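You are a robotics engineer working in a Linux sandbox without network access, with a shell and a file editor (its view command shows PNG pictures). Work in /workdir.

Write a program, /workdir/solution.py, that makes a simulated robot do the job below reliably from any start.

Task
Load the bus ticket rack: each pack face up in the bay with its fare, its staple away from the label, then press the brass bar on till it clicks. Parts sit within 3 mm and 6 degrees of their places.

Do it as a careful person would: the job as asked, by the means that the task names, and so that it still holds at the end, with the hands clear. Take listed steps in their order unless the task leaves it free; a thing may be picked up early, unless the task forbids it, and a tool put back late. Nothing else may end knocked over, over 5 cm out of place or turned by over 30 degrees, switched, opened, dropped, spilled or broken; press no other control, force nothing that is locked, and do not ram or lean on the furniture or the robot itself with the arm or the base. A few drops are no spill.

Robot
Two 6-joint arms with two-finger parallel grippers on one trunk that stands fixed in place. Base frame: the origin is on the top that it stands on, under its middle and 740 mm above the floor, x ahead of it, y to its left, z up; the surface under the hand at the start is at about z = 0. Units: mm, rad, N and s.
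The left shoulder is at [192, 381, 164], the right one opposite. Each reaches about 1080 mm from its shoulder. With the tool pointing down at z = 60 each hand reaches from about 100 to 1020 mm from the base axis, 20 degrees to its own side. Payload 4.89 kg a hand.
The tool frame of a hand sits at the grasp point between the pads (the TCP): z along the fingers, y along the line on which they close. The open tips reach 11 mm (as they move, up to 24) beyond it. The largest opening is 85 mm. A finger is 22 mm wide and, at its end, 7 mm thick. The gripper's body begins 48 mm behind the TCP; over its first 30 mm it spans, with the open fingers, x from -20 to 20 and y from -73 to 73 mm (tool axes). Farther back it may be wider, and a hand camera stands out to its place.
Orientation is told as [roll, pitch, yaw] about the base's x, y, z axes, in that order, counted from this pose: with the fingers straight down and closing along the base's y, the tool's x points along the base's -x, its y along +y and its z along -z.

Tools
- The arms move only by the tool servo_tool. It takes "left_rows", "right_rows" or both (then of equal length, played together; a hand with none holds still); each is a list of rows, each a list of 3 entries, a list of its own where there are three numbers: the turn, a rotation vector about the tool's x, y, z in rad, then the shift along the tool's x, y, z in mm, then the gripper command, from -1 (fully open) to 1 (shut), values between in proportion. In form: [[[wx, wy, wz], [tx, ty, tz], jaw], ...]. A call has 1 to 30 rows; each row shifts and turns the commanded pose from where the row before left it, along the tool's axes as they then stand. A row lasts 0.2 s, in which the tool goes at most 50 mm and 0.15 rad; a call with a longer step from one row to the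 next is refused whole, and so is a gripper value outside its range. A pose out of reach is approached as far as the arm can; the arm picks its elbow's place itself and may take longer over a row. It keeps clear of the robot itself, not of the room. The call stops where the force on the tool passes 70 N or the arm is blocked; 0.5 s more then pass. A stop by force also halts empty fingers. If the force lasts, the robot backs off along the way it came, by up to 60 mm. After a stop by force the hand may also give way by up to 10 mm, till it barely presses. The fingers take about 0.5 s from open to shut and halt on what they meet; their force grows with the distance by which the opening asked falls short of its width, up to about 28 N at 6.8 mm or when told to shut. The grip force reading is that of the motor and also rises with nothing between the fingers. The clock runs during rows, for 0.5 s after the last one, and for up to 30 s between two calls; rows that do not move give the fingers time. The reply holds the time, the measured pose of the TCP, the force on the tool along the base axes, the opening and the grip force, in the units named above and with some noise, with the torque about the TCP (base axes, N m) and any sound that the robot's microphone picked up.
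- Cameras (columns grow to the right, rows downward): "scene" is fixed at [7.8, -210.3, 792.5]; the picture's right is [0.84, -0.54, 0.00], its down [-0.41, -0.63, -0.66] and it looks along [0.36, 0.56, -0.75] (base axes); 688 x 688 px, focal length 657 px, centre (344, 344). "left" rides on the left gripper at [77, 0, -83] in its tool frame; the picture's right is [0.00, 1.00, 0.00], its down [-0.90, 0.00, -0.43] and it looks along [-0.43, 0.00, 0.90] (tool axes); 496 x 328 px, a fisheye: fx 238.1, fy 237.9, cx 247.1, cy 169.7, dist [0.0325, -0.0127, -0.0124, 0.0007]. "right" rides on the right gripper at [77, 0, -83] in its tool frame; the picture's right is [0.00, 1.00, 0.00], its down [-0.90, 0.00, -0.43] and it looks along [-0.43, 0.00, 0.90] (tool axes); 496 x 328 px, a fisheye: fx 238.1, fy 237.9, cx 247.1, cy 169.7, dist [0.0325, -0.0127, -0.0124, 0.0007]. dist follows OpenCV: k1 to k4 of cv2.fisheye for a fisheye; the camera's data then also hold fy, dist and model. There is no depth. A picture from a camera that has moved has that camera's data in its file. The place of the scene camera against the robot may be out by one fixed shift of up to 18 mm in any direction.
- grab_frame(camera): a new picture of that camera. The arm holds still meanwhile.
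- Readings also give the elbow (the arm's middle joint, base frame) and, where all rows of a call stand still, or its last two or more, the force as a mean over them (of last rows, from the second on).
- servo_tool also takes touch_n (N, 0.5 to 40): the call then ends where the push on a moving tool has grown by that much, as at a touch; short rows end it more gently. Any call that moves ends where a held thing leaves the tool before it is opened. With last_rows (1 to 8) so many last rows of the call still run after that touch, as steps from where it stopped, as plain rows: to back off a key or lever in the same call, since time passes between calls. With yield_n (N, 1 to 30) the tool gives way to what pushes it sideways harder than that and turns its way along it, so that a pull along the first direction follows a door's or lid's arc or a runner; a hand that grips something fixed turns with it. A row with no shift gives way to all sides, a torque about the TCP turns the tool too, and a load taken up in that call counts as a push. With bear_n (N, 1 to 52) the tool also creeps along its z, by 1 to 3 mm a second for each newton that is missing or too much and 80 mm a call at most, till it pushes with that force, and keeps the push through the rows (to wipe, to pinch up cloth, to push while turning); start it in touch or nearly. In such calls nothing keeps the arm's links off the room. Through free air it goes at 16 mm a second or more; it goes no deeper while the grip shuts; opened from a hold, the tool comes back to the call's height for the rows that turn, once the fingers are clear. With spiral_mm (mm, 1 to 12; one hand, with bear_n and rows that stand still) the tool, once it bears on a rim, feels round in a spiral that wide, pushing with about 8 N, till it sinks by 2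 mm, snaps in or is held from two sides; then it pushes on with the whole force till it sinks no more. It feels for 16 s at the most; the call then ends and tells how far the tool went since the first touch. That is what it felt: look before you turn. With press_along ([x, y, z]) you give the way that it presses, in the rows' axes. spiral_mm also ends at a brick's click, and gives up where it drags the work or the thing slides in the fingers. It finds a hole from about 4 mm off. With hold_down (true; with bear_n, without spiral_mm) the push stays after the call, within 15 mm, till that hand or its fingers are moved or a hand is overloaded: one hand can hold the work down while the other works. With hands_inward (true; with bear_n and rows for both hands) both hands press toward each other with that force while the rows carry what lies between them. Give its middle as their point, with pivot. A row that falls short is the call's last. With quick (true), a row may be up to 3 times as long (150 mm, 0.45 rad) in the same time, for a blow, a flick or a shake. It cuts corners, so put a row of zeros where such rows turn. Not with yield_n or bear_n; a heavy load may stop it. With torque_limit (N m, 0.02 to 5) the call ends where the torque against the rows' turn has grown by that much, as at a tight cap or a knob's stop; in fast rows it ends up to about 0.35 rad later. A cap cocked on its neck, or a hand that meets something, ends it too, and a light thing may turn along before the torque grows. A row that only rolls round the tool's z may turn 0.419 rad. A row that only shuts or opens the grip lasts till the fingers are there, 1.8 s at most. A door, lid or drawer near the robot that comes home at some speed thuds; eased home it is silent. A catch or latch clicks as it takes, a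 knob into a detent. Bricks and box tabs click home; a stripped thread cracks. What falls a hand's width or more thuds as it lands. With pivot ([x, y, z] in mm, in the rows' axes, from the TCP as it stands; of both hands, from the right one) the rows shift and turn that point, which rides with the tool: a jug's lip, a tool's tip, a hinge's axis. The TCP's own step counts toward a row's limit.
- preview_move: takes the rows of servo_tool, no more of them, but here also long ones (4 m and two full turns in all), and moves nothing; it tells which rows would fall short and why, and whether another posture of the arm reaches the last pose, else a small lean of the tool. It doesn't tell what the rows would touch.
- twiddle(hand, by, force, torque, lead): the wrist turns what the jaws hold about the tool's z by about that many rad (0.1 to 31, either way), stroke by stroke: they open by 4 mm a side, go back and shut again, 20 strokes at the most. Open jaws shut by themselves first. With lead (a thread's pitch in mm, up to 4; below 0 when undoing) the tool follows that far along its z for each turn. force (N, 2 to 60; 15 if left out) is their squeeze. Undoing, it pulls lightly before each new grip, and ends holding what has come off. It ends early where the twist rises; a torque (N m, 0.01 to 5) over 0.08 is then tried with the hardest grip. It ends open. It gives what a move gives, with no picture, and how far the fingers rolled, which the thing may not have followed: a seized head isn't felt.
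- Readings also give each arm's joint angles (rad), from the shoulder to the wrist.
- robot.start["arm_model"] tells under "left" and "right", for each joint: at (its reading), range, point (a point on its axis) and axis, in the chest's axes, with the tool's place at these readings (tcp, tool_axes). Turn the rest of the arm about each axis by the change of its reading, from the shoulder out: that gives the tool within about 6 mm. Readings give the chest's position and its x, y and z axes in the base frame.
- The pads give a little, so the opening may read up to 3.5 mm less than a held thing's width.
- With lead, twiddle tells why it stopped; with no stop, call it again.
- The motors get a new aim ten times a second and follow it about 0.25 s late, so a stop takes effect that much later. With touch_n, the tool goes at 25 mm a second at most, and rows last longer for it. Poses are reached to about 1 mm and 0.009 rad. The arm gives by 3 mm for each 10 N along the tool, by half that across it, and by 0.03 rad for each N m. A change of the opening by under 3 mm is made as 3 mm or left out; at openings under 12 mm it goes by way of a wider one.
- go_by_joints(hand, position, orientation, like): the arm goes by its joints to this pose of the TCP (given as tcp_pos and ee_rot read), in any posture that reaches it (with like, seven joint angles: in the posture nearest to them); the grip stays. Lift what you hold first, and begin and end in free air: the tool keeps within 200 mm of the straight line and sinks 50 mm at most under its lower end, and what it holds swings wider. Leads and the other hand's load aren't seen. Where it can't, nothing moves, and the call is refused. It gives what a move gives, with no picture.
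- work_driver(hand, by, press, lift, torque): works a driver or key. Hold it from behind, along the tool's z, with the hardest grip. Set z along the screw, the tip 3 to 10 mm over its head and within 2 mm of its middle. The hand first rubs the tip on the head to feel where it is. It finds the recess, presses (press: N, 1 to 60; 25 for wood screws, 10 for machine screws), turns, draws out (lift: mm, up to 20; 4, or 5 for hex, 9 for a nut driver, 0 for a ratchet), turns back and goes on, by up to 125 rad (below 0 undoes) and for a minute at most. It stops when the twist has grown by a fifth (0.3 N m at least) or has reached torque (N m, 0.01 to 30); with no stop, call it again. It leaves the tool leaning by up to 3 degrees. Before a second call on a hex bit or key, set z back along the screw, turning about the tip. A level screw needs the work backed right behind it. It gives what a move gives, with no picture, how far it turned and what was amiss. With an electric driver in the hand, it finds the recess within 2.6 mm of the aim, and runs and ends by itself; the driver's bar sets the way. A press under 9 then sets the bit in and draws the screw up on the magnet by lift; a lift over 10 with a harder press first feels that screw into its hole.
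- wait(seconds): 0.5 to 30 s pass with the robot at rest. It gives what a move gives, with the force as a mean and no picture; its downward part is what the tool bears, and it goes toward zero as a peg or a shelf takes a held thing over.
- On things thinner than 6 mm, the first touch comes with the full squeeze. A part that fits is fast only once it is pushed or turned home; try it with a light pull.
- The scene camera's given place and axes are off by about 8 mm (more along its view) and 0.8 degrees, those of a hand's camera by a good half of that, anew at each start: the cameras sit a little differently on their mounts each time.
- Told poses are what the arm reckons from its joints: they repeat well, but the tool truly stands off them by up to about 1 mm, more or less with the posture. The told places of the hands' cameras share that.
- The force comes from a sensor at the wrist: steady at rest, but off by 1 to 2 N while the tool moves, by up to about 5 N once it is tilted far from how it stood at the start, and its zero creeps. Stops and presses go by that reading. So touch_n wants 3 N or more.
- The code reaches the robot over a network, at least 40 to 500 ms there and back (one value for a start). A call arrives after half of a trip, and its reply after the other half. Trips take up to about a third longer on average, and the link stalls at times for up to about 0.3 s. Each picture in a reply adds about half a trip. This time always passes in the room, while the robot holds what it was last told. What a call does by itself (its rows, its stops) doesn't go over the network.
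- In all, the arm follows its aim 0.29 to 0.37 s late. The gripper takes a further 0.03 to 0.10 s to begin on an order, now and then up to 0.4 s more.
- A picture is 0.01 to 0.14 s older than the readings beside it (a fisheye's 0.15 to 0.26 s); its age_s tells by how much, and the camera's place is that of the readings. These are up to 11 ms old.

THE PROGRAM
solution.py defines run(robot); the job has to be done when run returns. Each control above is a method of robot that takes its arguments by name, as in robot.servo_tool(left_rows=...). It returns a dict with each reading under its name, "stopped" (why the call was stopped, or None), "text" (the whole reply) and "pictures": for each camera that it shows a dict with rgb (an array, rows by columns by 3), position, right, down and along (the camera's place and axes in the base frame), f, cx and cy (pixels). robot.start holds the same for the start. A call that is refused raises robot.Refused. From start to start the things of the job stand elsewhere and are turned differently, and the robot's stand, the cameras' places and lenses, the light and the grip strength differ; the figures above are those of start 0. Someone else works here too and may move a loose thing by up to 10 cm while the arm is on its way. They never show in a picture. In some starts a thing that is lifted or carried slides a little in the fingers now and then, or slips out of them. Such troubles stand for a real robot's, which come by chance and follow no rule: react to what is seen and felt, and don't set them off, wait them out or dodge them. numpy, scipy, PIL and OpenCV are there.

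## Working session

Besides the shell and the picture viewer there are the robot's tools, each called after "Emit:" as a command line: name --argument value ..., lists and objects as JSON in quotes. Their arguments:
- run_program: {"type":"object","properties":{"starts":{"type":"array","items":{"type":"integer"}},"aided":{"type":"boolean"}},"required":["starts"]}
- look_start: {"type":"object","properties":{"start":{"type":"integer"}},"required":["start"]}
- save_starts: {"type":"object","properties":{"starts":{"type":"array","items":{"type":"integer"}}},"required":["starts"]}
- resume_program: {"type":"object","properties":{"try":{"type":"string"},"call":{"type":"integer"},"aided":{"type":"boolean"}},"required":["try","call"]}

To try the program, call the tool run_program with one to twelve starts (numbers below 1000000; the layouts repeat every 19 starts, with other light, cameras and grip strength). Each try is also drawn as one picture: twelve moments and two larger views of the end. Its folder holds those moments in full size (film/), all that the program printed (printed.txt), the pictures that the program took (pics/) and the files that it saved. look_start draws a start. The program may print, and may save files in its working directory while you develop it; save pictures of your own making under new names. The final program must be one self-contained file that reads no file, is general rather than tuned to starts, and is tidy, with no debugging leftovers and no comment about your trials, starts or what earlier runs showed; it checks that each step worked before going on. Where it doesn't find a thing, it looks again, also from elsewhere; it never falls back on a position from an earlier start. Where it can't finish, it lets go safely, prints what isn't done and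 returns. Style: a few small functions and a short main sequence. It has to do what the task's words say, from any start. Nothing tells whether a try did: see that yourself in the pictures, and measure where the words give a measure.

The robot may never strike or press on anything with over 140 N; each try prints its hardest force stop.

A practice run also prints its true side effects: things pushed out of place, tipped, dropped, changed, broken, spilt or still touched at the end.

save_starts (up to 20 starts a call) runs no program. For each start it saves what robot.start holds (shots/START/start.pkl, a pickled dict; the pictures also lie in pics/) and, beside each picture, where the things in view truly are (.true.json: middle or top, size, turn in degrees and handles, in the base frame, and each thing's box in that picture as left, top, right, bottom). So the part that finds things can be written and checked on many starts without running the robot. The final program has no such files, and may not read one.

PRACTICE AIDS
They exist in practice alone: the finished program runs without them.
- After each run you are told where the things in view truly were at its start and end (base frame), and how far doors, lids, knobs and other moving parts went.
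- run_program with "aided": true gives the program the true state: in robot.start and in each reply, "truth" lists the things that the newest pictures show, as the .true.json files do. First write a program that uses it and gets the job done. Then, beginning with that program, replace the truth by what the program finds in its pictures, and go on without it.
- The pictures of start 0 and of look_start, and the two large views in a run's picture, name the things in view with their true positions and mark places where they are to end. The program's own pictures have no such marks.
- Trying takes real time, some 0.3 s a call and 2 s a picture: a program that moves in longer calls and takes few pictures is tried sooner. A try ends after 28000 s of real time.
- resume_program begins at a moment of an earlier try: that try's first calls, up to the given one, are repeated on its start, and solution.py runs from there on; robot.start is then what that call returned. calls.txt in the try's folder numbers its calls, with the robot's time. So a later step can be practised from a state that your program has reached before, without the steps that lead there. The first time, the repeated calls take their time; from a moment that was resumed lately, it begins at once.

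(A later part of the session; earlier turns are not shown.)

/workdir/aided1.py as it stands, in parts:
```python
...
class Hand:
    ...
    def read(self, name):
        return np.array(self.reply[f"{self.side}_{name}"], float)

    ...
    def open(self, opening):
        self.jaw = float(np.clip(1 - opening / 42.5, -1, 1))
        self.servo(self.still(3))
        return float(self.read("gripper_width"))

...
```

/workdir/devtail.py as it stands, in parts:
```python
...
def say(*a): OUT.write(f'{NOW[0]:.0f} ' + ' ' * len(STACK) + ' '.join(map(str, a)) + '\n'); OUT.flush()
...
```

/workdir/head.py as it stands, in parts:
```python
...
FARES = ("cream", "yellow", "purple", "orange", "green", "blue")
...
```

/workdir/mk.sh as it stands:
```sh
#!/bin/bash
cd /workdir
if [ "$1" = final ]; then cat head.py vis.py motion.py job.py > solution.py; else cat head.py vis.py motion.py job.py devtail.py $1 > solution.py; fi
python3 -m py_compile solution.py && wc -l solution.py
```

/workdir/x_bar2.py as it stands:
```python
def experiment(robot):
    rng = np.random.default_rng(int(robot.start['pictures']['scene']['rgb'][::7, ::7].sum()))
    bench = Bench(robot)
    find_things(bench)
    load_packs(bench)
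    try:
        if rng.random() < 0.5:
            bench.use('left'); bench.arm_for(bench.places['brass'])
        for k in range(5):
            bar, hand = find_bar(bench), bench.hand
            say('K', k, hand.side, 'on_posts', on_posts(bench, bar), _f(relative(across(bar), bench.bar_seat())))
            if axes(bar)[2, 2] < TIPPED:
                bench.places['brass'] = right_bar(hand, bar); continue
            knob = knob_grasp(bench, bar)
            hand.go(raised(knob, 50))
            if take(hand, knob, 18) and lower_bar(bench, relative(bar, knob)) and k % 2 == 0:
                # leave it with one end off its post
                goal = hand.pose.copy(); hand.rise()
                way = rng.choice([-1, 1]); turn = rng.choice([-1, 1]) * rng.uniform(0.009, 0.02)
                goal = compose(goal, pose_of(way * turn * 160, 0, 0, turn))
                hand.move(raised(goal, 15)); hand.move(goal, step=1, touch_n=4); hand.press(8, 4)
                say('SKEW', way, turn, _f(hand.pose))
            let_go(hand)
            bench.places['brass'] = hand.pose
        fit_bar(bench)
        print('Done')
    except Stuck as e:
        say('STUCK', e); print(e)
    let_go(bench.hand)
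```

```bash
cd /workdir && for f in head vis motion job; do cp $f.py bak/${f}_025.py; done; for f in runs/025*/trace.txt; do echo "$f: drops $(grep -c DROP $f) right_bar $(grep -c right_bar $f) takeFalse $(grep -c 'take -> False' $f) rackFalse $(grep -c 'check_rack -> False' $f)"; tac $f | sed '/TRUE/q' | tac | grep -E "bear_n|touch_n': 4|held_bar|lower_bar" | cut -c1-110 | tail -5; done; cat x_drop.py
```

```text
runs/025_start160/trace.txt: drops 6 right_bar 3 takeFalse 0 rackFalse 0
760   held_bar -> [(405.6 232.2 64.2 -3.5 0.1 -3.2),0.96]
768   servo {'touch_n': 4} (412.0 231.7 67.2 -2.4 0.1 0.0) [-0.8, -0.4, -0.6] 18.1 
768  lower_bar -> True
771   servo {'bear_n': 32} (412.1 231.6 63.6 -2.3 0.0 0.1) [-5.9, -7.2, 28.9] 18.1  heard: snap
runs/025_start163/trace.txt: drops 7 right_bar 2 takeFalse 0 rackFalse 0
831   held_bar -> [(344.5 161.9 62.8 1.0 -0.1 0.1),0.86]
841   servo {'touch_n': 4} (348.7 162.3 69.8 1.4 0.1 -0.1) [-0.5, -0.1, -1.5] 18.0 touch
841  lower_bar -> True
844   servo {'bear_n': 32} (349.4 162.1 63.3 1.5 0.0 -0.1) [-4.1, -9.9, 28.2] 18.0  heard: snap
runs/025_start175/trace.txt: drops 5 right_bar 4 takeFalse 0 rackFalse 0
681   servo {'touch_n': 4} (223.3 149.6 33.4 -179.7 -22.9 -0.1) [-0.1, 0.5, -2.2] 18.0 touch
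714   held_bar -> [(401.4 190.8 65.2 4.0 0.4 0.4),0.86]
722   servo {'touch_n': 4} (401.0 190.5 66.8 3.8 -0.3 0.0) [-0.2, 0.3, -2.1] 18.0 touch
722  lower_bar -> True
725   servo {'bear_n': 32} (401.5 190.2 63.6 3.8 -0.3 0.1) [-6.5, -8.7, 30.0] 18.0  heard: snap
runs/025_start57/trace.txt: drops 7 right_bar 2 takeFalse 0 rackFalse 0
756   held_bar -> [(393.5 225.6 65.5 2.8 -0.1 0.1),0.95]
762   servo {'touch_n': 4} (393.8 226.1 75.2 2.8 -0.1 0.0) [-0.4, 0.3, -1.6] 17.8 touch
764   servo {'bear_n': 10} (393.5 225.8 66.9 2.8 -0.1 -0.1) [-1.5, -0.4, 3.9] 17.8 
764  lower_bar -> True
766   servo {'bear_n': 32} (393.5 225.7 63.9 2.8 -0.1 0.0) [-7.5, -10.3, 29.2] 17.8  heard: snap
runs/025_start68/trace.txt: drops 9 right_bar 0 takeFalse 0 rackFalse 0
706   held_bar -> [(345.7 162.6 63.8 1.2 -0.1 0.4),0.77]
714   servo {'touch_n': 4} (346.6 162.4 69.5 1.2 0.0 -0.2) [0.0, 0.9, -1.7] 18.0 touch
714  lower_bar -> True
716   servo {'bear_n': 32} (347.1 162.5 64.0 1.2 -0.1 0.1) [-2.3, -6.2, 29.7] 18.0  heard: snap
runs/025_start71/trace.txt: drops 7 right_bar 2 takeFalse 0 rackFalse 0
904   held_bar -> [(398.3 230.6 65.1 0.2 -0.2 -0.1),0.88]
912   servo {'touch_n': 4} (398.7 229.8 68.0 -0.5 -0.2 0.0) [0.4, -0.1, -1.3] 18.0 touch
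912  lower_bar -> True
915   servo {'bear_n': 32} (398.8 230.2 64.0 -0.6 -0.2 0.1) [-5.7, -8.8, 29.0] 18.0  heard: snap
def truth_of(bench, name):
    bench.hand.look()
    t = TRUTH.get(name, {})
    return f"{t.get('centre')} yaw {t.get('yaw')} size {t.get('size')}"
def experiment(robot):
    rng = np.random.default_rng(int(abs(robot.start['right_tcp_pos'][0]) * 10) + int(robot.start['pictures']['scene']['rgb'][::7, ::7].sum()))
    bench = Bench(robot)
    find_things(bench)
    reach = lambda colour: np.linalg.norm(bench.places[colour][:2] - bench.hands["right"].base)
    for colour in sorted(FARES, key=reach):
        try:
            pack, (tool, width, turn) = approach_pack(bench, colour, [])
            hand = bench.hand
            bench.places[colour] = pack
            if take(hand, tool, width) and hand.holds(width):
                spot = compose(bench.rack, pose_of(rng.uniform(-65, 50), rng.uniform(-175, 175), 60, rng.uniform(-np.pi, np.pi)))
                hand.go(spot)
                hand.grip(width + 14); hand.rise(100)
                say('DROP', colour, _f(relative(spot, bench.rack)), truth_of(bench, colour + ' ticket pack'))
                bench.places[colour] = pose_of(*hand.pose[:2], 7, hand.pose[3])
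            t0 = NOW[0]
            load_pack(bench, colour)
            say('RECOVERED', colour, round(NOW[0] - t0))
        except Stuck as e:
            say('STUCK', colour, e); let_go(bench.hand)
    try:
        load_packs(bench)
        bar, hand = approach_bar(bench), bench.hand
        knob = across(compose(bar, pose_of(z=KNOB_Z)))
        hand.go(raised(knob, 50))
        if take(hand, knob, 18) and hand.holds(18):
            goal = raised(bar_seat(bench), KNOB_Z + 28); u = rng.uniform(0.3, 1)
            hand.go(hand.pose * (1 - u) + goal * u)
            hand.grip(36); hand.rise(120)
            say('DROP bar', round(u, 2), truth_of(bench, 'keeper bar'))
        bench.places['brass'] = across(raised(hand.pose, -75))
        t0 = NOW[0]
        fit_bar(bench)
        say('RECOVERED bar', round(NOW[0] - t0))
    except Stuck as e:
        say('STUCK', e)
    let_go(bench.hand)
```

```bash
cd /workdir && python3 - <<'E'
s=open('x_drop.py').read()
a=s.index("        bar, hand = approach_bar"); b=s.index("        t0 = NOW[0]\n        fit_bar")
s=s[:a]+s[b:]
s=s.replace("say('RECOVERED bar', round(NOW[0] - t0))","say('RECOVERED bar', round(NOW[0] - t0)); print('Done')").replace("say('STUCK', e)\n","say('STUCK', e); print(e)\n")
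s=s.replace("rng.uniform(-65, 50), rng.uniform(-175, 175), 60, rng.uniform(-np.pi, np.pi)))","rng.uniform(-65, 25), np.clip(125 - 50 * FARES.index(colour) + rng.uniform(-45, 45), -175, 175), rng.choice([45, 60]), rng.uniform(-0.7, 0.7) + (tool[3] - pack[3])))")
open('x_drop.py','w').write(s)
E
./mk.sh x_drop.py
```

```text
1052 solution.py
```

Emit:
run_program --starts '[158,159,162,164,166,169]' --aided true

```text
start 158: the program ran to its end; ended at 789 s after 465 calls; force stops 0; side effects: none; picture: runs/026_start158/film.png
truly, at the start (base frame, mm): ticket rack middle [371.0, 255.0, 23.0], turned -95.0 degrees; cream ticket pack middle [246.0, 280.0, 7.0], turned 68.0 degrees; yellow ticket pack middle [240.0, 216.0, 7.0], turned 95.0 degrees; purple ticket pack middle [142.0, 124.0, 7.0], turned 154.0 degrees; orange ticket pack middle [112.0, 287.0, 7.0], turned 132.0 degrees; green ticket pack middle [265.0, -62.0, 7.0], turned -89.0 degrees; blue ticket pack middle [399.0, -34.0, 7.0], turned 1.0 degrees; keeper bar middle [473.0, 260.0, 11.0], turned -91.0 degrees; leaflet middle [639.0, 248.0, 133.0], turned -91.0 degrees; letter r block middle [325.0, -112.0, 12.0], turned -101.0 degrees; letter u block middle [260.0, -112.0, 12.0], turned -83.0 degrees; letter j block middle [390.0, -175.0, 12.0], turned -93.0 degrees; letter l block middle [325.0, -175.0, 12.0], turned -96.0 degrees; letter k block middle [455.0, -175.0, 12.0], turned -95.0 degrees; letter u block middle [260.0, -175.0, 12.0], turned -101.0 degrees
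truly, at the end (base frame, mm): ticket rack middle [371.0, 256.0, 23.0], turned -95.0 degrees; cream ticket pack middle [391.0, 379.0, 27.0], turned -95.0 degrees; yellow ticket pack middle [386.0, 330.0, 27.0], turned -96.0 degrees; purple ticket pack middle [381.0, 280.0, 27.0], turned -95.0 degrees; orange ticket pack middle [377.0, 231.0, 27.0], turned -95.0 degrees; green ticket pack middle [372.0, 180.0, 27.0], turned -96.0 degrees; blue ticket pack middle [367.0, 131.0, 27.0], turned -95.0 degrees; keeper bar middle [393.0, 254.0, 46.0], turned -95.0 degrees; leaflet middle [639.0, 248.0, 133.0], turned -91.0 degrees; letter r block middle [325.0, -112.0, 12.0], turned -101.0 degrees; letter u block middle [260.0, -112.0, 12.0], turned -83.0 degrees
Done

start 159: the program ran to its end; ended at 918 s after 520 calls; force stops 0; side effects: none; picture: runs/026_start159/film.png
truly, at the start (base frame, mm): ticket rack middle [377.0, 230.0, 23.0], turned -90.0 degrees; cream ticket pack middle [283.0, -15.0, 7.0], turned -50.0 degrees; yellow ticket pack middle [220.0, 183.0, 7.0], turned 89.0 degrees; purple ticket pack middle [189.0, 79.0, 7.0], turned -72.0 degrees; orange ticket pack middle [329.0, 462.0, 7.0], turned 168.0 degrees; green ticket pack middle [287.0, 238.0, 7.0], turned -4.0 degrees; blue ticket pack middle [235.0, 366.0, 7.0], turned 63.0 degrees; keeper bar middle [478.0, 205.0, 11.0], turned -89.0 degrees; letter r block middle [325.0, -112.0, 12.0], turned -101.0 degrees; leaflet middle [610.0, 225.0, 133.0], turned -90.0 degrees; letter u block middle [260.0, -112.0, 12.0], turned -83.0 degrees; letter j block middle [390.0, -175.0, 12.0], turned -93.0 degrees; letter l block middle [325.0, -175.0, 12.0], turned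 -96.0 degrees; letter k block middle [455.0, -175.0, 12.0], turned -95.0 degrees; letter u block middle [260.0, -175.0, 12.0], turned -101.0 degrees
truly, at the end (base frame, mm): ticket rack middle [377.0, 230.0, 23.0], turned -90.0 degrees; cream ticket pack middle [385.0, 354.0, 27.0], turned -89.0 degrees; yellow ticket pack middle [384.0, 305.0, 27.0], turned -90.0 degrees; purple ticket pack middle [384.0, 254.0, 27.0], turned -90.0 degrees; orange ticket pack middle [384.0, 205.0, 27.0], turned -90.0 degrees; green ticket pack middle [385.0, 155.0, 27.0], turned -90.0 degrees; blue ticket pack middle [385.0, 105.0, 27.0], turned -90.0 degrees; keeper bar middle [399.0, 230.0, 46.0], turned -90.0 degrees; leaflet middle [610.0, 225.0, 133.0], turned -90.0 degrees; leaflet middle [639.0, -330.0, 133.0], turned -90.0 degrees; type chase middle [375.0, -330.0, 8.0], turned -90.0 degrees; letter k block middle [455.0, -175.0, 12.0], turned -95.0 degrees; letter j block middle [390.0, -175.0, 12.0], turned -93.0 degrees; letter l block middle [325.0, -175.0, 12.0], turned -96.0 degrees; letter r block middle [325.0, -112.0, 12.0], turned -101.0 degrees; letter u block middle [260.0, -175.0, 12.0], turned -101.0 degrees
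Done

start 162: the program ran to its end; ended at 984 s after 537 calls; force stops 0; side effects: none; picture: runs/026_start162/film.png
truly, at the start (base frame, mm): ticket rack middle [378.0, 194.0, 23.0], turned -90.0 degrees; cream ticket pack middle [197.0, 345.0, 7.0], turned -166.0 degrees; yellow ticket pack middle [324.0, 475.0, 7.0], turned 26.0 degrees; purple ticket pack middle [185.0, 70.0, 7.0], turned -42.0 degrees; orange ticket pack middle [123.0, 239.0, 7.0], turned -39.0 degrees; green ticket pack middle [234.0, 245.0, 7.0], turned -57.0 degrees; blue ticket pack middle [242.0, -28.0, 7.0], turned 152.0 degrees; keeper bar middle [494.0, 128.0, 11.0], turned -102.0 degrees; leaflet middle [650.0, 213.0, 133.0], turned -90.0 degrees; letter k block middle [455.0, -175.0, 12.0], turned -95.0 degrees; letter r block middle [325.0, -112.0, 12.0], turned -101.0 degrees; letter j block middle [390.0, -175.0, 12.0], turned -93.0 degrees; letter l block middle [325.0, -175.0, 12.0], turned -96.0 degrees; letter u block middle [260.0, -112.0, 12.0], turned -83.0 degrees; letter u block middle [260.0, -175.0, 12.0], turned -101.0 degrees; leaflet middle [639.0, -330.0, 133.0], turned -90.0 degrees
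truly, at the end (base frame, mm): ticket rack middle [377.0, 194.0, 23.0], turned -90.0 degrees; cream ticket pack middle [384.0, 320.0, 27.0], turned -89.0 degrees; yellow ticket pack middle [385.0, 269.0, 27.0], turned -90.0 degrees; purple ticket pack middle [385.0, 219.0, 27.0], turned -89.0 degrees; orange ticket pack middle [385.0, 170.0, 27.0], turned -90.0 degrees; green ticket pack middle [385.0, 119.0, 27.0], turned -90.0 degrees; blue ticket pack middle [386.0, 70.0, 27.0], turned -89.0 degrees; keeper bar middle [399.0, 194.0, 46.0], turned -89.0 degrees; leaflet middle [650.0, 213.0, 133.0], turned -90.0 degrees; leaflet middle [639.0, -330.0, 133.0], turned -90.0 degrees; type chase middle [375.0, -330.0, 8.0], turned -90.0 degrees; letter k block middle [455.0, -175.0, 12.0], turned -95.0 degrees; letter j block middle [390.0, -175.0, 12.0], turned -93.0 degrees; letter r block middle [325.0, -112.0, 12.0], turned -101.0 degrees; letter l block middle [325.0, -175.0, 12.0], turned -96.0 degrees; letter u block middle [260.0, -112.0, 12.0], turned -83.0 degrees
Done

start 164: the program ran to its end; ended at 2967 s after 1818 calls; force stops 0; side effects: none; picture: runs/026_start164/film.png
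truly, at the start (base frame, mm): ticket rack middle [391.0, 246.0, 23.0], turned -91.0 degrees; cream ticket pack middle [186.0, 228.0, 7.0], turned 93.0 degrees; yellow ticket pack middle [175.0, 323.0, 7.0], turned -127.0 degrees; purple ticket pack middle [274.0, 294.0, 7.0], turned 174.0 degrees; orange ticket pack middle [150.0, 164.0, 7.0], turned 72.0 degrees; green ticket pack middle [260.0, 153.0, 7.0], turned -29.0 degrees; blue ticket pack middle [269.0, 21.0, 7.0], turned -60.0 degrees; keeper bar middle [481.0, 231.0, 11.0], turned -89.0 degrees; leaflet middle [626.0, 227.0, 133.0], turned -86.0 degrees; letter r block middle [325.0, -112.0, 12.0], turned -101.0 degrees; letter k block middle [455.0, -175.0, 12.0], turned -95.0 degrees; letter j block middle [390.0, -175.0, 12.0], turned -93.0 degrees; letter u block middle [260.0, -112.0, 12.0], turned -83.0 degrees; letter l block middle [325.0, -175.0, 12.0], turned -96.0 degrees; letter u block middle [260.0, -175.0, 12.0], turned -101.0 degrees
truly, at the end (base frame, mm): ticket rack middle [391.0, 246.0, 23.0], turned -91.0 degrees; cream ticket pack middle [369.0, 350.0, 31.0], turned -69.0 degrees; yellow ticket pack middle [171.0, 1.0, 7.0], turned 180.0 degrees; purple ticket pack middle [399.0, 271.0, 27.0], turned -91.0 degrees; orange ticket pack middle [398.0, 221.0, 27.0], turned -91.0 degrees; green ticket pack middle [398.0, 171.0, 27.0], turned -91.0 degrees; blue ticket pack middle [397.0, 121.0, 27.0], turned -91.0 degrees; keeper bar middle [481.0, 231.0, 11.0], turned -89.0 degrees; letter u block middle [260.0, -112.0, 12.0], turned -83.0 degrees; letter r block middle [325.0, -112.0, 12.0], turned -101.0 degrees; letter u block middle [260.0, -175.0, 12.0], turned -101.0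 degrees; letter l block middle [325.0, -175.0, 12.0], turned -96.0 degrees; letter j block middle [390.0, -175.0, 12.0], turned -93.0 degrees; letter k block middle [455.0, -175.0, 12.0], turned -95.0 degrees; type chase middle [375.0, -330.0, 8.0], turned -90.0 degrees
the yellow pack will not go into its bay

start 166: the program ran to its end; ended at 797 s after 466 calls; force stops 0; side effects: none; picture: runs/026_start166/film.png
truly, at the start (base frame, mm): ticket rack middle [377.0, 230.0, 23.0], turned -90.0 degrees; cream ticket pack middle [186.0, 240.0, 7.0], turned -178.0 degrees; yellow ticket pack middle [299.0, 518.0, 7.0], turned -148.0 degrees; purple ticket pack middle [393.0, -42.0, 7.0], turned 20.0 degrees; orange ticket pack middle [250.0, 395.0, 7.0], turned -37.0 degrees; green ticket pack middle [271.0, 87.0, 7.0], turned 104.0 degrees; blue ticket pack middle [158.0, 21.0, 7.0], turned 54.0 degrees; keeper bar middle [485.0, 285.0, 11.0], turned -94.0 degrees; leaflet middle [626.0, 131.0, 133.0], turned -89.0 degrees; letter r block middle [325.0, -112.0, 12.0], turned -101.0 degrees; letter u block middle [260.0, -112.0, 12.0], turned -83.0 degrees; letter j block middle [390.0, -175.0, 12.0], turned -93.0 degrees; letter l block middle [325.0, -175.0, 12.0], turned -96.0 degrees; letter k block middle [455.0, -175.0, 12.0], turned -95.0 degrees; letter u block middle [260.0, -175.0, 12.0], turned -101.0 degrees
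truly, at the end (base frame, mm): ticket rack middle [378.0, 230.0, 23.0], turned -90.0 degrees; cream ticket pack middle [386.0, 355.0, 27.0], turned -90.0 degrees; yellow ticket pack middle [385.0, 305.0, 27.0], turned -91.0 degrees; purple ticket pack middle [385.0, 255.0, 27.0], turned -90.0 degrees; orange ticket pack middle [385.0, 206.0, 27.0], turned -90.0 degrees; green ticket pack middle [385.0, 155.0, 27.0], turned -90.0 degrees; blue ticket pack middle [385.0, 105.0, 27.0], turned -89.0 degrees; keeper bar middle [399.0, 230.0, 46.0], turned -90.0 degrees; leaflet middle [626.0, 131.0, 133.0], turned -89.0 degrees; leaflet middle [639.0, -330.0, 133.0], turned -90.0 degrees; type chase middle [375.0, -330.0, 8.0], turned -90.0 degrees; letter k block middle [455.0, -175.0, 12.0], turned -95.0 degrees; letter j block middle [390.0, -175.0, 12.0], turned -93.0 degrees; letter l block middle [325.0, -175.0, 12.0], turned -96.0 degrees; letter r block middle [325.0, -112.0, 12.0], turned -101.0 degrees; letter u block middle [260.0, -175.0, 12.0], turned -101.0 degrees
Done

start 169: the program ran to its end; ended at 1013 s after 490 calls; force stops 0; side effects: none; picture: runs/026_start169/film.png
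truly, at the start (base frame, mm): ticket rack middle [363.0, 201.0, 23.0], turned -80.0 degrees; cream ticket pack middle [133.0, 3.0, 7.0], turned -99.0 degrees; yellow ticket pack middle [322.0, 516.0, 7.0], turned 59.0 degrees; purple ticket pack middle [230.0, 114.0, 7.0], turned 176.0 degrees; orange ticket pack middle [187.0, 379.0, 7.0], turned 34.0 degrees; green ticket pack middle [105.0, 123.0, 7.0], turned 11.0 degrees; blue ticket pack middle [231.0, 225.0, 7.0], turned -153.0 degrees; keeper bar middle [472.0, 260.0, 11.0], turned -89.0 degrees; leaflet middle [622.0, 134.0, 133.0], turned -86.0 degrees; letter r block middle [325.0, -112.0, 12.0], turned -101.0 degrees; letter k block middle [455.0, -175.0, 12.0], turned -95.0 degrees; letter j block middle [390.0, -175.0, 12.0], turned -93.0 degrees; letter u block middle [260.0, -112.0, 12.0], turned -83.0 degrees; letter l block middle [325.0, -175.0, 12.0], turned -96.0 degrees; letter u block middle [260.0, -175.0, 12.0], turned -101.0 degrees
truly, at the end (base frame, mm): ticket rack middle [364.0, 201.0, 23.0], turned -80.0 degrees; cream ticket pack middle [350.0, 325.0, 27.0], turned -81.0 degrees; yellow ticket pack middle [359.0, 277.0, 27.0], turned -81.0 degrees; purple ticket pack middle [367.0, 227.0, 27.0], turned -81.0 degrees; orange ticket pack middle [376.0, 178.0, 27.0], turned -80.0 degrees; green ticket pack middle [383.0, 129.0, 27.0], turned -81.0 degrees; blue ticket pack middle [391.0, 79.0, 27.0], turned -81.0 degrees; keeper bar middle [385.0, 204.0, 46.0], turned -81.0 degrees; leaflet middle [622.0, 134.0, 133.0], turned -86.0 degrees; letter r block middle [325.0, -112.0, 12.0], turned -101.0 degrees; letter u block middle [260.0, -112.0, 12.0], turned -83.0 degrees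; letter k block middle [455.0, -175.0, 12.0], turned -95.0 degrees; letter j block middle [390.0, -175.0, 12.0], turned -93.0 degrees; letter l block middle [325.0, -175.0, 12.0], turned -96.0 degrees; letter u block middle [260.0, -175.0, 12.0], turned -101.0 degrees
Done
```

```bash
cd /workdir && grep -E "DROP|RECOV|STUCK" runs/026*/trace.txt | cut -c10-110; echo; awk '/DROP/{n++} n>=4' runs/026_start164/trace.txt | grep -E "DROP|RECOV|STUCK|approach_pack|inspect|tumbled|set_aside|held_pack|take|in_bay|touch_n': 4" | cut -c1-140 | head -90
```

```text
start158/trace.txt:83 DROP green (2.0 -74.5 45.0 24.6) [367.0, 181.0, 31.0] yaw -71.0 size [32.0, 64.
start158/trace.txt:140 RECOVERED green 58
start158/trace.txt:172 DROP blue (20.6 -137.7 60.0 -13.1) [377.0, 118.0, 35.0] yaw -107.0 size [32.0,
start158/trace.txt:255 RECOVERED blue 84
start158/trace.txt:408 RECOVERED purple 37
start158/trace.txt:434 DROP yellow (-22.3 66.4 60.0 18.4) [356.0, 323.0, 31.0] yaw -77.0 size [32.0, 
start158/trace.txt:494 RECOVERED yellow 60
start158/trace.txt:535 DROP orange (-8.8 14.7 60.0 -99.1) [364.0, 273.0, 41.0] yaw -104.0 size [32.0,
start158/trace.txt:592 RECOVERED orange 57
start158/trace.txt:626 DROP cream (-54.7 80.8 45.0 -30.9) [313.0, 343.0, 23.0] yaw -127.0 size [32.0,
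start158/trace.txt:732 RECOVERED cream 106
start158/trace.txt:789 RECOVERED bar 52
start159/trace.txt:82 DROP cream (-15.2 169.9 45.0 -0.8) [364.0, 420.0, 16.0] yaw 93.0 size [32.0, 64
start159/trace.txt:274 RECOVERED cream 192
start159/trace.txt:298 DROP purple (-59.0 40.3 60.0 -165.3) [318.0, 268.0, 29.0] yaw -74.0 size [32.0
start159/trace.txt:438 RECOVERED purple 140
start159/trace.txt:464 DROP yellow (-7.0 52.3 45.0 3.6) [370.0, 285.0, 36.0] yaw -85.0 size [32.0, 64
start159/trace.txt:552 RECOVERED yellow 88
start159/trace.txt:577 DROP green (2.7 -61.8 60.0 -7.7) [378.0, 168.0, 31.0] yaw -98.0 size [32.0, 64
start159/trace.txt:632 RECOVERED green 55
start159/trace.txt:664 DROP blue (-42.5 -142.3 45.0 -36.0) [334.0, 88.0, 31.0] yaw -126.0 size [32.0,
start159/trace.txt:719 RECOVERED blue 55
start159/trace.txt:767 DROP orange (-63.5 -10.5 45.0 -5.9) [309.0, 221.0, 22.0] yaw -94.0 size [32.0,
start159/trace.txt:861 RECOVERED orange 94
start159/trace.txt:918 RECOVERED bar 52
start162/trace.txt:91 DROP blue (-61.2 -161.6 60.0 -18.3) [311.0, 33.0, 23.0] yaw -102.0 size [32.0, 
start162/trace.txt:201 RECOVERED blue 110
start162/trace.txt:224 DROP purple (-31.3 3.0 45.0 32.5) [347.0, 197.0, 31.0] yaw -57.0 size [32.0, 6
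start162/trace.txt:282 RECOVERED purple 58
start162/trace.txt:313 DROP orange (-50.7 -38.4 60.0 151.9) [313.0, 155.0, 24.0] yaw -113.0 size [32.
start162/trace.txt:404 RECOVERED orange 90
start162/trace.txt:425 DROP green (-38.7 -34.6 45.0 18.9) [304.0, 158.0, 21.0] yaw -74.0 size [32.0, 
start162/trace.txt:514 RECOVERED green 89
start162/trace.txt:542 DROP cream (-14.8 169.1 45.0 -16.3) [361.0, 363.0, 31.0] yaw -105.0 size [32.0
start162/trace.txt:711 RECOVERED cream 169
start162/trace.txt:797 DROP yellow (-12.4 86.6 45.0 12.1) [365.0, 281.0, 31.0] yaw -78.0 size [32.0, 
start162/trace.txt:922 RECOVERED yellow 125
start162/trace.txt:983 RECOVERED bar 56
start164/trace.txt:93 DROP blue (-13.3 -82.0 45.0 -12.0) [376.0, 164.0, 31.0] yaw -103.0 size [32.0, 
start164/trace.txt:155 RECOVERED blue 62
start164/trace.txt:215 RECOVERED orange 37
start164/trace.txt:243 DROP green (-19.5 -33.3 45.0 -39.4) [371.0, 212.0, 41.0] yaw -130.0 size [32.0
start164/trace.txt:296 RECOVERED green 54
start164/trace.txt:332 DROP cream (-22.7 101.5 45.0 17.0) [368.0, 346.0, 31.0] yaw -73.0 size [32.0, 
start164/trace.txt:812 STUCK cream the cream pack is not found
start164/trace.txt:842 DROP purple (-20.5 17.3 45.0 -11.0) [240.0, 171.0, 7.0] yaw -130.0 size [32.0,
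start164/trace.txt:870 RECOVERED purple 28
start164/trace.txt:899 DROP yellow (-22.8 102.9 60.0 154.6) [370.0, 349.0, 45.0] yaw -116.0 size [32.
start164/trace.txt:1960 STUCK yellow the yellow pack will not go into its bay
start164/trace.txt:2965 STUCK the yellow pack will not go into its bay
start166/trace.txt:85 DROP blue (6.2 -113.7 60.0 38.1) [384.0, 116.0, 31.0] yaw -52.0 size [32.0, 64.
start166/trace.txt:140 RECOVERED blue 54
start166/trace.txt:168 DROP purple (15.9 44.9 60.0 30.9) [395.0, 275.0, 31.0] yaw -59.0 size [32.0, 6
start166/trace.txt:223 RECOVERED purple 55
start166/trace.txt:256 DROP green (-5.0 -106.0 60.0 6.4) [374.0, 133.0, 36.0] yaw -79.0 size [32.0, 6
start166/trace.txt:344 RECOVERED green 88
start166/trace.txt:378 DROP cream (-1.7 142.6 60.0 35.9) [374.0, 371.0, 42.0] yaw -52.0 size [32.0, 6
start166/trace.txt:500 RECOVERED cream 122
start166/trace.txt:524 DROP orange (17.6 -54.9 60.0 5.7) [393.0, 186.0, 35.0] yaw -97.0 size [32.0, 6
start166/trace.txt:610 RECOVERED orange 86
start166/trace.txt:698 DROP yellow (-23.7 80.9 60.0 3.6) [354.0, 312.0, 31.0] yaw -86.0 size [32.0, 6
start166/trace.txt:745 RECOVERED yellow 47
start166/trace.txt:797 RECOVERED bar 48
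start169/trace.txt:132 RECOVERED cream 34
start169/trace.txt:165 DROP green (-0.1 -59.7 60.0 7.2) [372.0, 141.0, 31.0] yaw -74.0 size [32.0, 64
start169/trace.txt:233 RECOVERED green 68
start169/trace.txt:265 DROP purple (-11.0 15.5 60.0 -29.3) [350.0, 214.0, 31.0] yaw -110.0 size [32.0
start169/trace.txt:333 RECOVERED purple 68
start169/trace.txt:364 DROP blue (-17.1 -97.7 45.0 -28.4) [361.0, 95.0, 36.0] yaw -105.0 size [32.0, 
start169/trace.txt:473 RECOVERED blue 109
start169/trace.txt:522 DROP orange (-53.9 -8.6 45.0 -4.4) [303.0, 183.0, 24.0] yaw -80.0 size [32.0, 
start169/trace.txt:690 RECOVERED orange 167
start169/trace.txt:790 DROP yellow (-29.1 113.2 60.0 18.8) [276.0, 301.0, 22.0] yaw -62.0 size [32.0,
start169/trace.txt:938 RECOVERED yellow 147
start169/trace.txt:1012 RECOVERED bar 66

842 DROP purple (-20.5 17.3 45.0 -11.0) [240.0, 171.0, 7.0] yaw -130.0 size [32.0, 64.0, 14.0]
845   inspect_pack purple -> [(239.7 170.2 7.0 -39.6),True]
849  approach_pack purple -> [(239.7 170.2 7.0 -39.6),[(239.7 170.2 28.3 -39.6),32.00,0.00]]
856  take -> True
859   held_pack -> (-0.0 -0.4 -21.2 -0.0)
866   servo {'touch_n': 4} (399.6 270.8 48.6 -0.6 -0.1 0.0) [-0.5, -1.0, 0.4] 32.0 touch
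870  in_bay purple -> True
870 RECOVERED purple 28
881  inspect_pack yellow -> [(174.2 323.1 7.0 -36.7),True]
885 approach_pack yellow -> [(174.2 323.1 7.0 -36.7),[(174.2 323.1 28.3 143.3),32.00,0.00]]
893 take -> True
899 DROP yellow (-22.8 102.9 60.0 154.6) [370.0, 349.0, 45.0] yaw -116.0 size [32.0, 64.0, 14.0]
933    tumbled_pack yellow -> (370.0 348.3 44.8 -25.8 -1.2 1.4)
933   inspect_pack yellow -> [(370.0 348.3 44.8 -25.8 -1.2 1.4),True]
944  approach_pack yellow -> [(370.0 348.3 44.8 -25.8 -1.2 1.4),[(370.0 348.3 66.1 -25.8),32.00,0.00]]
951  take -> True
954   held_pack -> (-0.3 -0.6 -21.2 -0.0 0.0 -0.0)
961   held_pack -> (-0.2 -0.5 -21.5 -0.0 0.0 -0.0)
968   held_pack -> (0.1 -0.8 -21.4 -0.0)
976   held_pack -> (-0.2 -1.0 -21.4 -0.0)
983   held_pack -> (-0.1 -0.4 -21.6 -0.0)
991   held_pack -> (-0.1 -0.6 -21.3 -0.0)
1007   servo {'touch_n': 4} (168.9 1.1 28.9 -90.4 0.1 0.1) [-0.4, -0.2, 0.8] 32.0 touch
1009  set_aside -> (168.9 1.1 7.6 -90.4 -1.1 1.4)
1021   inspect_pack yellow -> [(168.5 1.7 7.0 -90.0),True]
1032  approach_pack yellow -> [(168.5 1.7 7.0 -90.0),[(168.5 1.7 28.3 -90.0),32.00,0.00]]
1040  take -> True
1047   held_pack -> (0.3 -0.6 -21.6 -0.0)
1054   held_pack -> (0.4 -0.7 -21.8 -0.0)
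1062   held_pack -> (0.4 -0.5 -21.6 -0.0)
1069   held_pack -> (0.5 -0.8 -21.8 -0.0)
1076   held_pack -> (0.6 -0.8 -21.7 0.0)
1084   held_pack -> (0.4 -0.6 -21.5 0.0)
1100   servo {'touch_n': 4} (170.7 -1.2 28.9 -89.8 -0.2 -0.2) [-0.1, 0.0, 0.5] 32.0 touch
1102  set_aside -> (170.7 -1.3 7.6 -89.8 -0.2 0.0)
1106   inspect_pack yellow -> [(170.1 -2.2 7.0 -89.2),True]
1110  approach_pack yellow -> [(170.1 -2.2 7.0 -89.2),[(170.1 -2.2 28.3 -89.2),32.00,0.00]]
1118  take -> True
1124   held_pack -> (-0.8 -0.6 -21.3 -0.0 0.0 -0.0)
1132   held_pack -> (-0.6 -0.8 -21.3 -0.0 0.0 -0.0)
1139   held_pack -> (-0.6 -0.6 -21.4 -0.0 0.0 -0.0)
1146   held_pack -> (-0.4 -0.6 -21.8 -0.0 -0.0 0.0)
1154   held_pack -> (-0.4 -0.6 -21.7 -0.0)
1161   held_pack -> (-0.2 -0.7 -21.5 -0.0)
1178   servo {'touch_n': 4} (170.6 0.1 28.6 -89.9 -0.1 0.0) [-0.8, -0.6, 1.3] 32.0 touch
1180  set_aside -> (170.6 0.1 7.3 -89.9 -0.1 -0.0)
1184   inspect_pack yellow -> [(170.3 0.0 7.0 -89.5),True]
1187  approach_pack yellow -> [(170.3 0.0 7.0 -89.5),[(170.3 0.0 28.3 -89.5),32.00,0.00]]
1195  take -> True
1201   held_pack -> (-0.3 -0.5 -21.3 0.0)
1209   held_pack -> (-0.4 -0.8 -21.5 -0.0)
1216   held_pack -> (-0.2 -0.5 -21.7 0.0)
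1223   held_pack -> (-0.2 -0.6 -21.5 0.0)
1231   held_pack -> (-0.1 -0.5 -21.3 0.0)
1238   held_pack -> (-0.6 -0.5 -21.4 -0.0)
1254   servo {'touch_n': 4} (169.0 0.8 28.8 -90.4 0.4 0.1) [-0.5, 0.2, 0.6] 32.0 touch
1256  set_aside -> (169.0 0.9 7.5 -90.4 0.4 -0.0)
1268   inspect_pack yellow -> [(168.8 1.4 7.0 -89.9),True]
1280  approach_pack yellow -> [(168.8 1.4 7.0 -89.9),[(168.8 1.4 28.3 -89.9),32.00,0.00]]
1288  take -> True
1294   held_pack -> (-0.4 -0.7 -22.3 0.0)
1302   held_pack -> (-0.4 -0.7 -25.8 0.0)
1309   held_pack -> (-0.9 -0.5 -25.7 0.0)
1316   held_pack -> (-0.6 -0.8 -25.9 0.0)
1323   held_pack -> (-0.5 -0.8 -26.0 0.0)
1331   held_pack -> (-0.6 -0.3 -26.0 0.0)
1347   servo {'touch_n': 4} (170.9 0.1 33.3 -90.0 -0.8 -0.1) [-0.4, 0.1, 1.4] 32.0 touch
1349  set_aside -> (170.9 -0.2 12.0 -90.0 -0.8 0.0)
1361   inspect_pack yellow -> [(170.8 0.3 7.0 -89.6),True]
1372  approach_pack yellow -> [(170.8 0.3 7.0 -89.6),[(170.8 0.3 28.3 -89.6),32.00,0.00]]
1380  take -> True
1387   held_pack -> (-0.2 -0.6 -22.3 -0.0)
1394   held_pack -> (-0.1 -0.6 -22.8 -0.0 0.0 -0.0)
1402   held_pack -> (-0.1 -0.7 -22.9 -0.0)
1409   held_pack -> (-0.0 -0.8 -22.6 -0.0)
1416   held_pack -> (-0.0 -0.7 -22.8 -0.0)
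1424   held_pack -> (0.1 -0.4 -22.5 -0.0 0.0 -0.0)
1440   servo {'touch_n': 4} (170.1 -0.6 29.9 -89.9 -0.2 0.1) [-1.1, -0.1, 0.9] 32.0 touch
1442  set_aside -> (170.1 -0.7 8.6 -89.9 -0.2 0.0)
1446   inspect_pack yellow -> [(169.8 -1.2 7.0 -89.6),True]
1449  approach_pack yellow -> [(169.8 -1.2 7.0 -89.6),[(169.8 -1.2 28.3 -89.6),32.00,0.00]]
1457  take -> True
1464   held_pack -> (-1.0 -0.3 -21.3 0.0)
1471   held_pack -> (-0.7 -0.8 -20.9 0.0)
1478   held_pack -> (-0.2 -0.9 -20.8 0.0)
1486   held_pack -> (-0.4 -0.7 -21.0 0.0)
1493   held_pack -> (-0.7 -0.7 -21.0 0.0)
1500   held_pack -> (-0.5 -0.6 -20.8 0.0)
1513  set_aside -> (239.9 170.2 72.5 -64.5 -0.1 0.0)
1515   inspect_pack yellow -> [(240.9 173.8 7.0 -53.9),True]
```

```bash
cd /workdir && awk '$1>=332 && $1<=520' runs/026_start164/trace.txt | grep -v "no route" | cut -c1-130 | head -70
```

```text
332 look 32 (369.1 346.7 100.3 16.7 -0.1 -0.1)
332 DROP cream (-22.7 101.5 45.0 17.0) [368.0, 346.0, 31.0] yaw -73.0 size [32.0, 64.0, 14.0]
332   plan_grasp -> [(369.2 347.1 28.3 16.5),32.00,0.00]
335    look 33 (369.3 347.5 96.5 16.7 -0.1 -0.1)
335    search cream -> [(388.0 350.0 12.0 17.4),0.62]
335    flat_pack cream -> [(377.1 348.6 7.0 23.5),0.44]
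338     look 34 (364.3 343.1 114.9 16.2 -0.1 -0.1)
345     look 35 (394.6 326.6 115.1 106.5 0.0 0.1)
353     look 36 (411.7 357.0 114.5 -163.6 -0.2 0.0)
367     look 37 (380.5 374.0 115.2 -73.7)
367     search cream -> [(372.0 348.0 10.0 17.4),0.30]
367     search cream -> [(368.0 346.0 25.0 17.4),0.45]
367     search cream -> [(368.0 346.0 40.0 17.4),0.53]
367    tumbled_pack cream -> None
367   inspect_pack cream -> [None,True]
376   look 38 (259.7 20.3 169.7 -0.1 0.2 -0.1)
380   look 39 (259.4 230.0 170.0 -0.1)
384   look 40 (420.4 219.8 169.9 -0.1)
387   look 41 (420.9 19.9 170.3 -0.1)
387   search cream -> [(388.0 364.0 12.0 74.7),0.54]
387   flat_pack cream -> [(387.9 357.7 7.0 -114.7),0.15]
387   plan_grasp -> [(387.9 357.7 28.3 -114.7),32.00,0.00]
397    look 42 (386.6 357.0 95.3 -114.4 0.0 -0.1)
397    search cream -> [(384.0 326.0 12.0 -75.7),0.38]
397   inspect_pack cream -> [None,False]
401   look 43 (279.4 430.1 169.4 -89.7 -0.2 0.2)
404   look 44 (329.8 300.6 169.4 -89.8)
407   look 45 (239.8 160.2 169.5 -89.8)
410   look 46 (299.6 10.0 169.7 -89.8)
410   search cream -> [(392.0 332.0 12.0 -90.0),0.55]
410   flat_pack cream -> [(399.3 339.0 7.0 -114.8),0.14]
410   plan_grasp -> [(399.3 339.0 28.3 -114.8),32.00,0.00]
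415    look 47 (399.7 338.7 95.9 -114.9 -0.1 -0.1)
415    search cream -> [(386.0 328.0 12.0 -68.5),0.36]
415   inspect_pack cream -> [None,False]
427   look 48 (299.7 -20.0 169.5 90.1 -0.1 0.2)
430   look 49 (300.0 130.2 170.0 90.1 -0.1 0.2)
433   look 50 (310.1 279.9 169.4 90.1 -0.1 0.2)
436   look 51 (330.6 409.8 169.8 90.1 -0.1 0.2)
436   search cream -> [(352.0 150.0 12.0 -90.0),0.28]
436   flat_pack cream -> [(343.1 102.5 7.0 -95.2),0.13]
436   plan_grasp -> [(343.1 102.5 28.3 -95.2),32.00,0.00]
448    look 52 (343.1 102.5 97.5 -95.3 0.0 0.4)
448    search cream -> [(350.0 116.0 12.0 -90.0),0.30]
448   inspect_pack cream -> [None,False]
454   look 53 (259.8 19.6 171.6 0.0 -0.2 -0.2)
458   look 54 (260.2 230.3 171.2 -0.1 0.1 0.1)
462   look 55 (420.0 219.4 171.1 -0.1 0.1 0.1)
465   look 56 (419.7 19.8 170.8 -0.1 0.1 0.1)
465   search cream -> [(364.0 350.0 12.0 17.4),0.31]
465   flat_pack cream -> [(370.3 358.9 7.0 17.1),0.54]
465   plan_grasp -> [(370.3 358.9 28.3 17.1),32.00,0.00]
470    look 57 (370.6 358.2 95.7 16.7 -0.3 0.0)
470    search cream -> [(366.0 344.0 12.0 10.3),0.37]
470   inspect_pack cream -> [None,False]
480   look 58 (280.9 430.2 169.3 -90.0 0.0 0.1)
483   look 59 (330.3 299.6 169.4 -90.0 0.0 0.1)
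486   look 60 (240.2 160.1 170.5 -90.0 0.0 0.1)
489   look 61 (299.9 10.3 170.9 -90.0 0.0 0.1)
489   search cream -> [(258.0 -184.0 12.0 74.7),0.30]
489   flat_pack cream -> [(255.1 -192.4 7.0 -91.0),0.23]
489   plan_grasp -> [(255.1 -192.4 28.3 -91.0),32.00,0.00]
494    look 62 (254.2 -192.2 96.5 -91.0 0.0 -0.2)
494    search cream -> [(244.0 -112.0 12.0 -4.1),0.22]
494   inspect_pack cream -> [None,False]
505   look 63 (299.8 -20.1 170.8 90.0 0.0 -0.1)
508   look 64 (300.1 130.2 169.9 90.0 0.0 -0.1)
511   look 65 (310.3 280.0 169.5 90.0 0.1 -0.1)
514   look 66 (329.9 409.5 169.6 90.0 0.0 -0.1)
514   search cream -> [(384.0 338.0 12.0 67.6),0.45]
```

```bash
cd /workdir && ls && cat mk.sh && wc -l head.py vis.py motion.py job.py && cat head.py
```

```text
__pycache__
aided1.py
aided_tail.py
ba.npy
ba.py
bak
devtail.py
ds.py
dv.py
head.py
job.py
lib.py
mk.sh
mot.py
motion.py
odd.py
odd2.sh
pics
runs
shots
solution.py
start0
t.py
t1.py
t10.py
t11.py
t12.py
t13.py
t14.py
t15.py
t16.py
t17.py
t18.py
t19.py
t2.py
t20.py
t21.py
t22.py
t23.py
t24.py
t25.py
t26.py
t27.py
t3.py
t4.py
t5.py
t6.py
t7.py
t8.py
t9.py
v
vis.py
x_bar.py
x_bar2.py
x_data.py
x_drop.py
x_green.py
#!/bin/bash
cd /workdir
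if [ "$1" = final ]; then cat head.py vis.py motion.py job.py > solution.py; else cat head.py vis.py motion.py job.py devtail.py $1 > solution.py; fi
python3 -m py_compile solution.py && wc -l solution.py
   83 head.py
  256 vis.py
  129 motion.py
  499 job.py
  967 total
"""Loads the bus ticket rack: six packs into their bays, then the brass bar onto its posts."""
import re
from itertools import product

import cv2
import numpy as np
from scipy.optimize import least_squares, minimize
from scipy.spatial.transform import Rotation

# A pose is (x, y, z, yaw, pitch, roll) in mm and rad. A pack's x points to its staple,
# the rack's x away from its label, the bar's x across it.
FARES = ("cream", "yellow", "purple", "orange", "green", "blue")
HUES = {"yellow": (78, 0.45), "purple": (-66, 0.2), "orange": (49, 0.58), "green": (156, 0.25),
        "blue": (-140, 0.25), "brass": (68, 0.4), "wood": (35, 0.18)}
PACK = np.array([32.0, 16.0, 7.0])
RACK = np.array([51.7, 174.0, 12.0])
BAR = np.array([7.0, 169.0, 2.5])
HUBS, LEFT_BASE = ((240, 170), (310, 170)), (60, 420)
RACK_Z, KNOB_HEAD_Z, KNOB_Z, HOVER, CARRY_Z, PARK_Z, FRONT = 24.0, 13.5, 28.8, 68.0, 84.0, 250.0, 515.0
BEARINGS = {"left": (2.4, 0.2), "right": (0.0, 1.0)}
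SURVEYS = ([(280, 430, -np.pi / 2), (330, 300, -np.pi / 2), (240, 160, -np.pi / 2), (300, 10, -np.pi / 2)],
           [(300, -20, np.pi / 2), (300, 130, np.pi / 2), (310, 280, np.pi / 2), (330, 410, np.pi / 2)],
           [(260, 20, 0), (260, 230, 0), (420, 420, 0), (420, 220, 0), (420, 20, 0)])
RACK_STANDS = ((-40, 0, 140, np.pi), (0, 0, 86, np.pi / 2), (20, 0, 140, 0), (15, 100, 58, 0), (15, -100, 58, 0))
BAR_STANDS = ((0, -90, 95, 0), (0, 90, 95, 0), (40, 0, 160, 0), (-40, 0, 110, np.pi))
BAR_SPOTS = ((230, 150, 0, np.pi), (180, 150, 0, 0))
LEANS, QUARTER_TURN, TIPPED = (0.0, -0.35, 0.35, 0.6, 0.87), 1.4, np.cos(0.7)
NUDGES = ((0, 0), (0, 0), (0.8, 0), (-0.8, 0), (0, 0.8), (0, -0.8))
TOOL_AXES = np.array([-1, 1, -1])


def wrap(angle, period=2 * np.pi):
    return (angle + period / 2) % period - period / 2


def unit(angle):
    return np.array([np.cos(angle), np.sin(angle)])


def ramp(value, low, high):
    return np.clip((value - low) / (high - low), 0, 1)


def pose_of(x=0.0, y=0.0, z=0.0, yaw=0.0, pitch=0.0, roll=0.0):
    return np.array([x, y, z, yaw, pitch, roll], float)


def axes(pose):
    return Rotation.from_euler("ZYX", pose[3:]).as_matrix()


def placed(points, pose):
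    return np.asarray(points) @ axes(pose).T + pose[:3]


def compose(outer, inner):
    return np.r_[placed(inner[:3], outer), Rotation.from_matrix(axes(outer) @ axes(inner)).as_euler("ZYX")]


def relative(pose, origin):
    back = axes(origin).T
    return np.r_[back @ (pose - origin)[:3], Rotation.from_matrix(back @ axes(pose)).as_euler("ZYX")]


def grid(xs, ys, z):
    x, y = np.meshgrid(xs, ys, indexing="ij")
    return np.dstack([x, y, np.full(x.shape, z)])


def box(half, x=0.0, z=0.0):
    """A box as the corners of slices short enough to stay convex in a fisheye's picture."""
    cuts = np.linspace(-half[1], half[1], int(half[1] / 30) + 2)
    return np.array([list(product((x - half[0], x + half[0]), ends, (z - half[2], z + half[2]))) for ends in zip(cuts, cuts[1:])])


def best(fits):
    """Of pairs of a pose and its score, the one that scores highest."""
    return max(fits, key=lambda fit: fit[1])


PACK_SHAPE, RACK_SHAPE, LABEL_SHAPE = box(PACK), box(RACK, z=-RACK[2]), box((12.5, 157.5, 0), x=-38.7)
KNOB_HEAD = [placed(box((3.4, 8.3, 5.5), z=KNOB_HEAD_Z), pose_of(yaw=yaw)) for yaw in np.arange(4) * np.pi / 4]
BAR_SHAPE = np.vstack([box(BAR), box((3, 3, 4), z=6), *KNOB_HEAD])
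```

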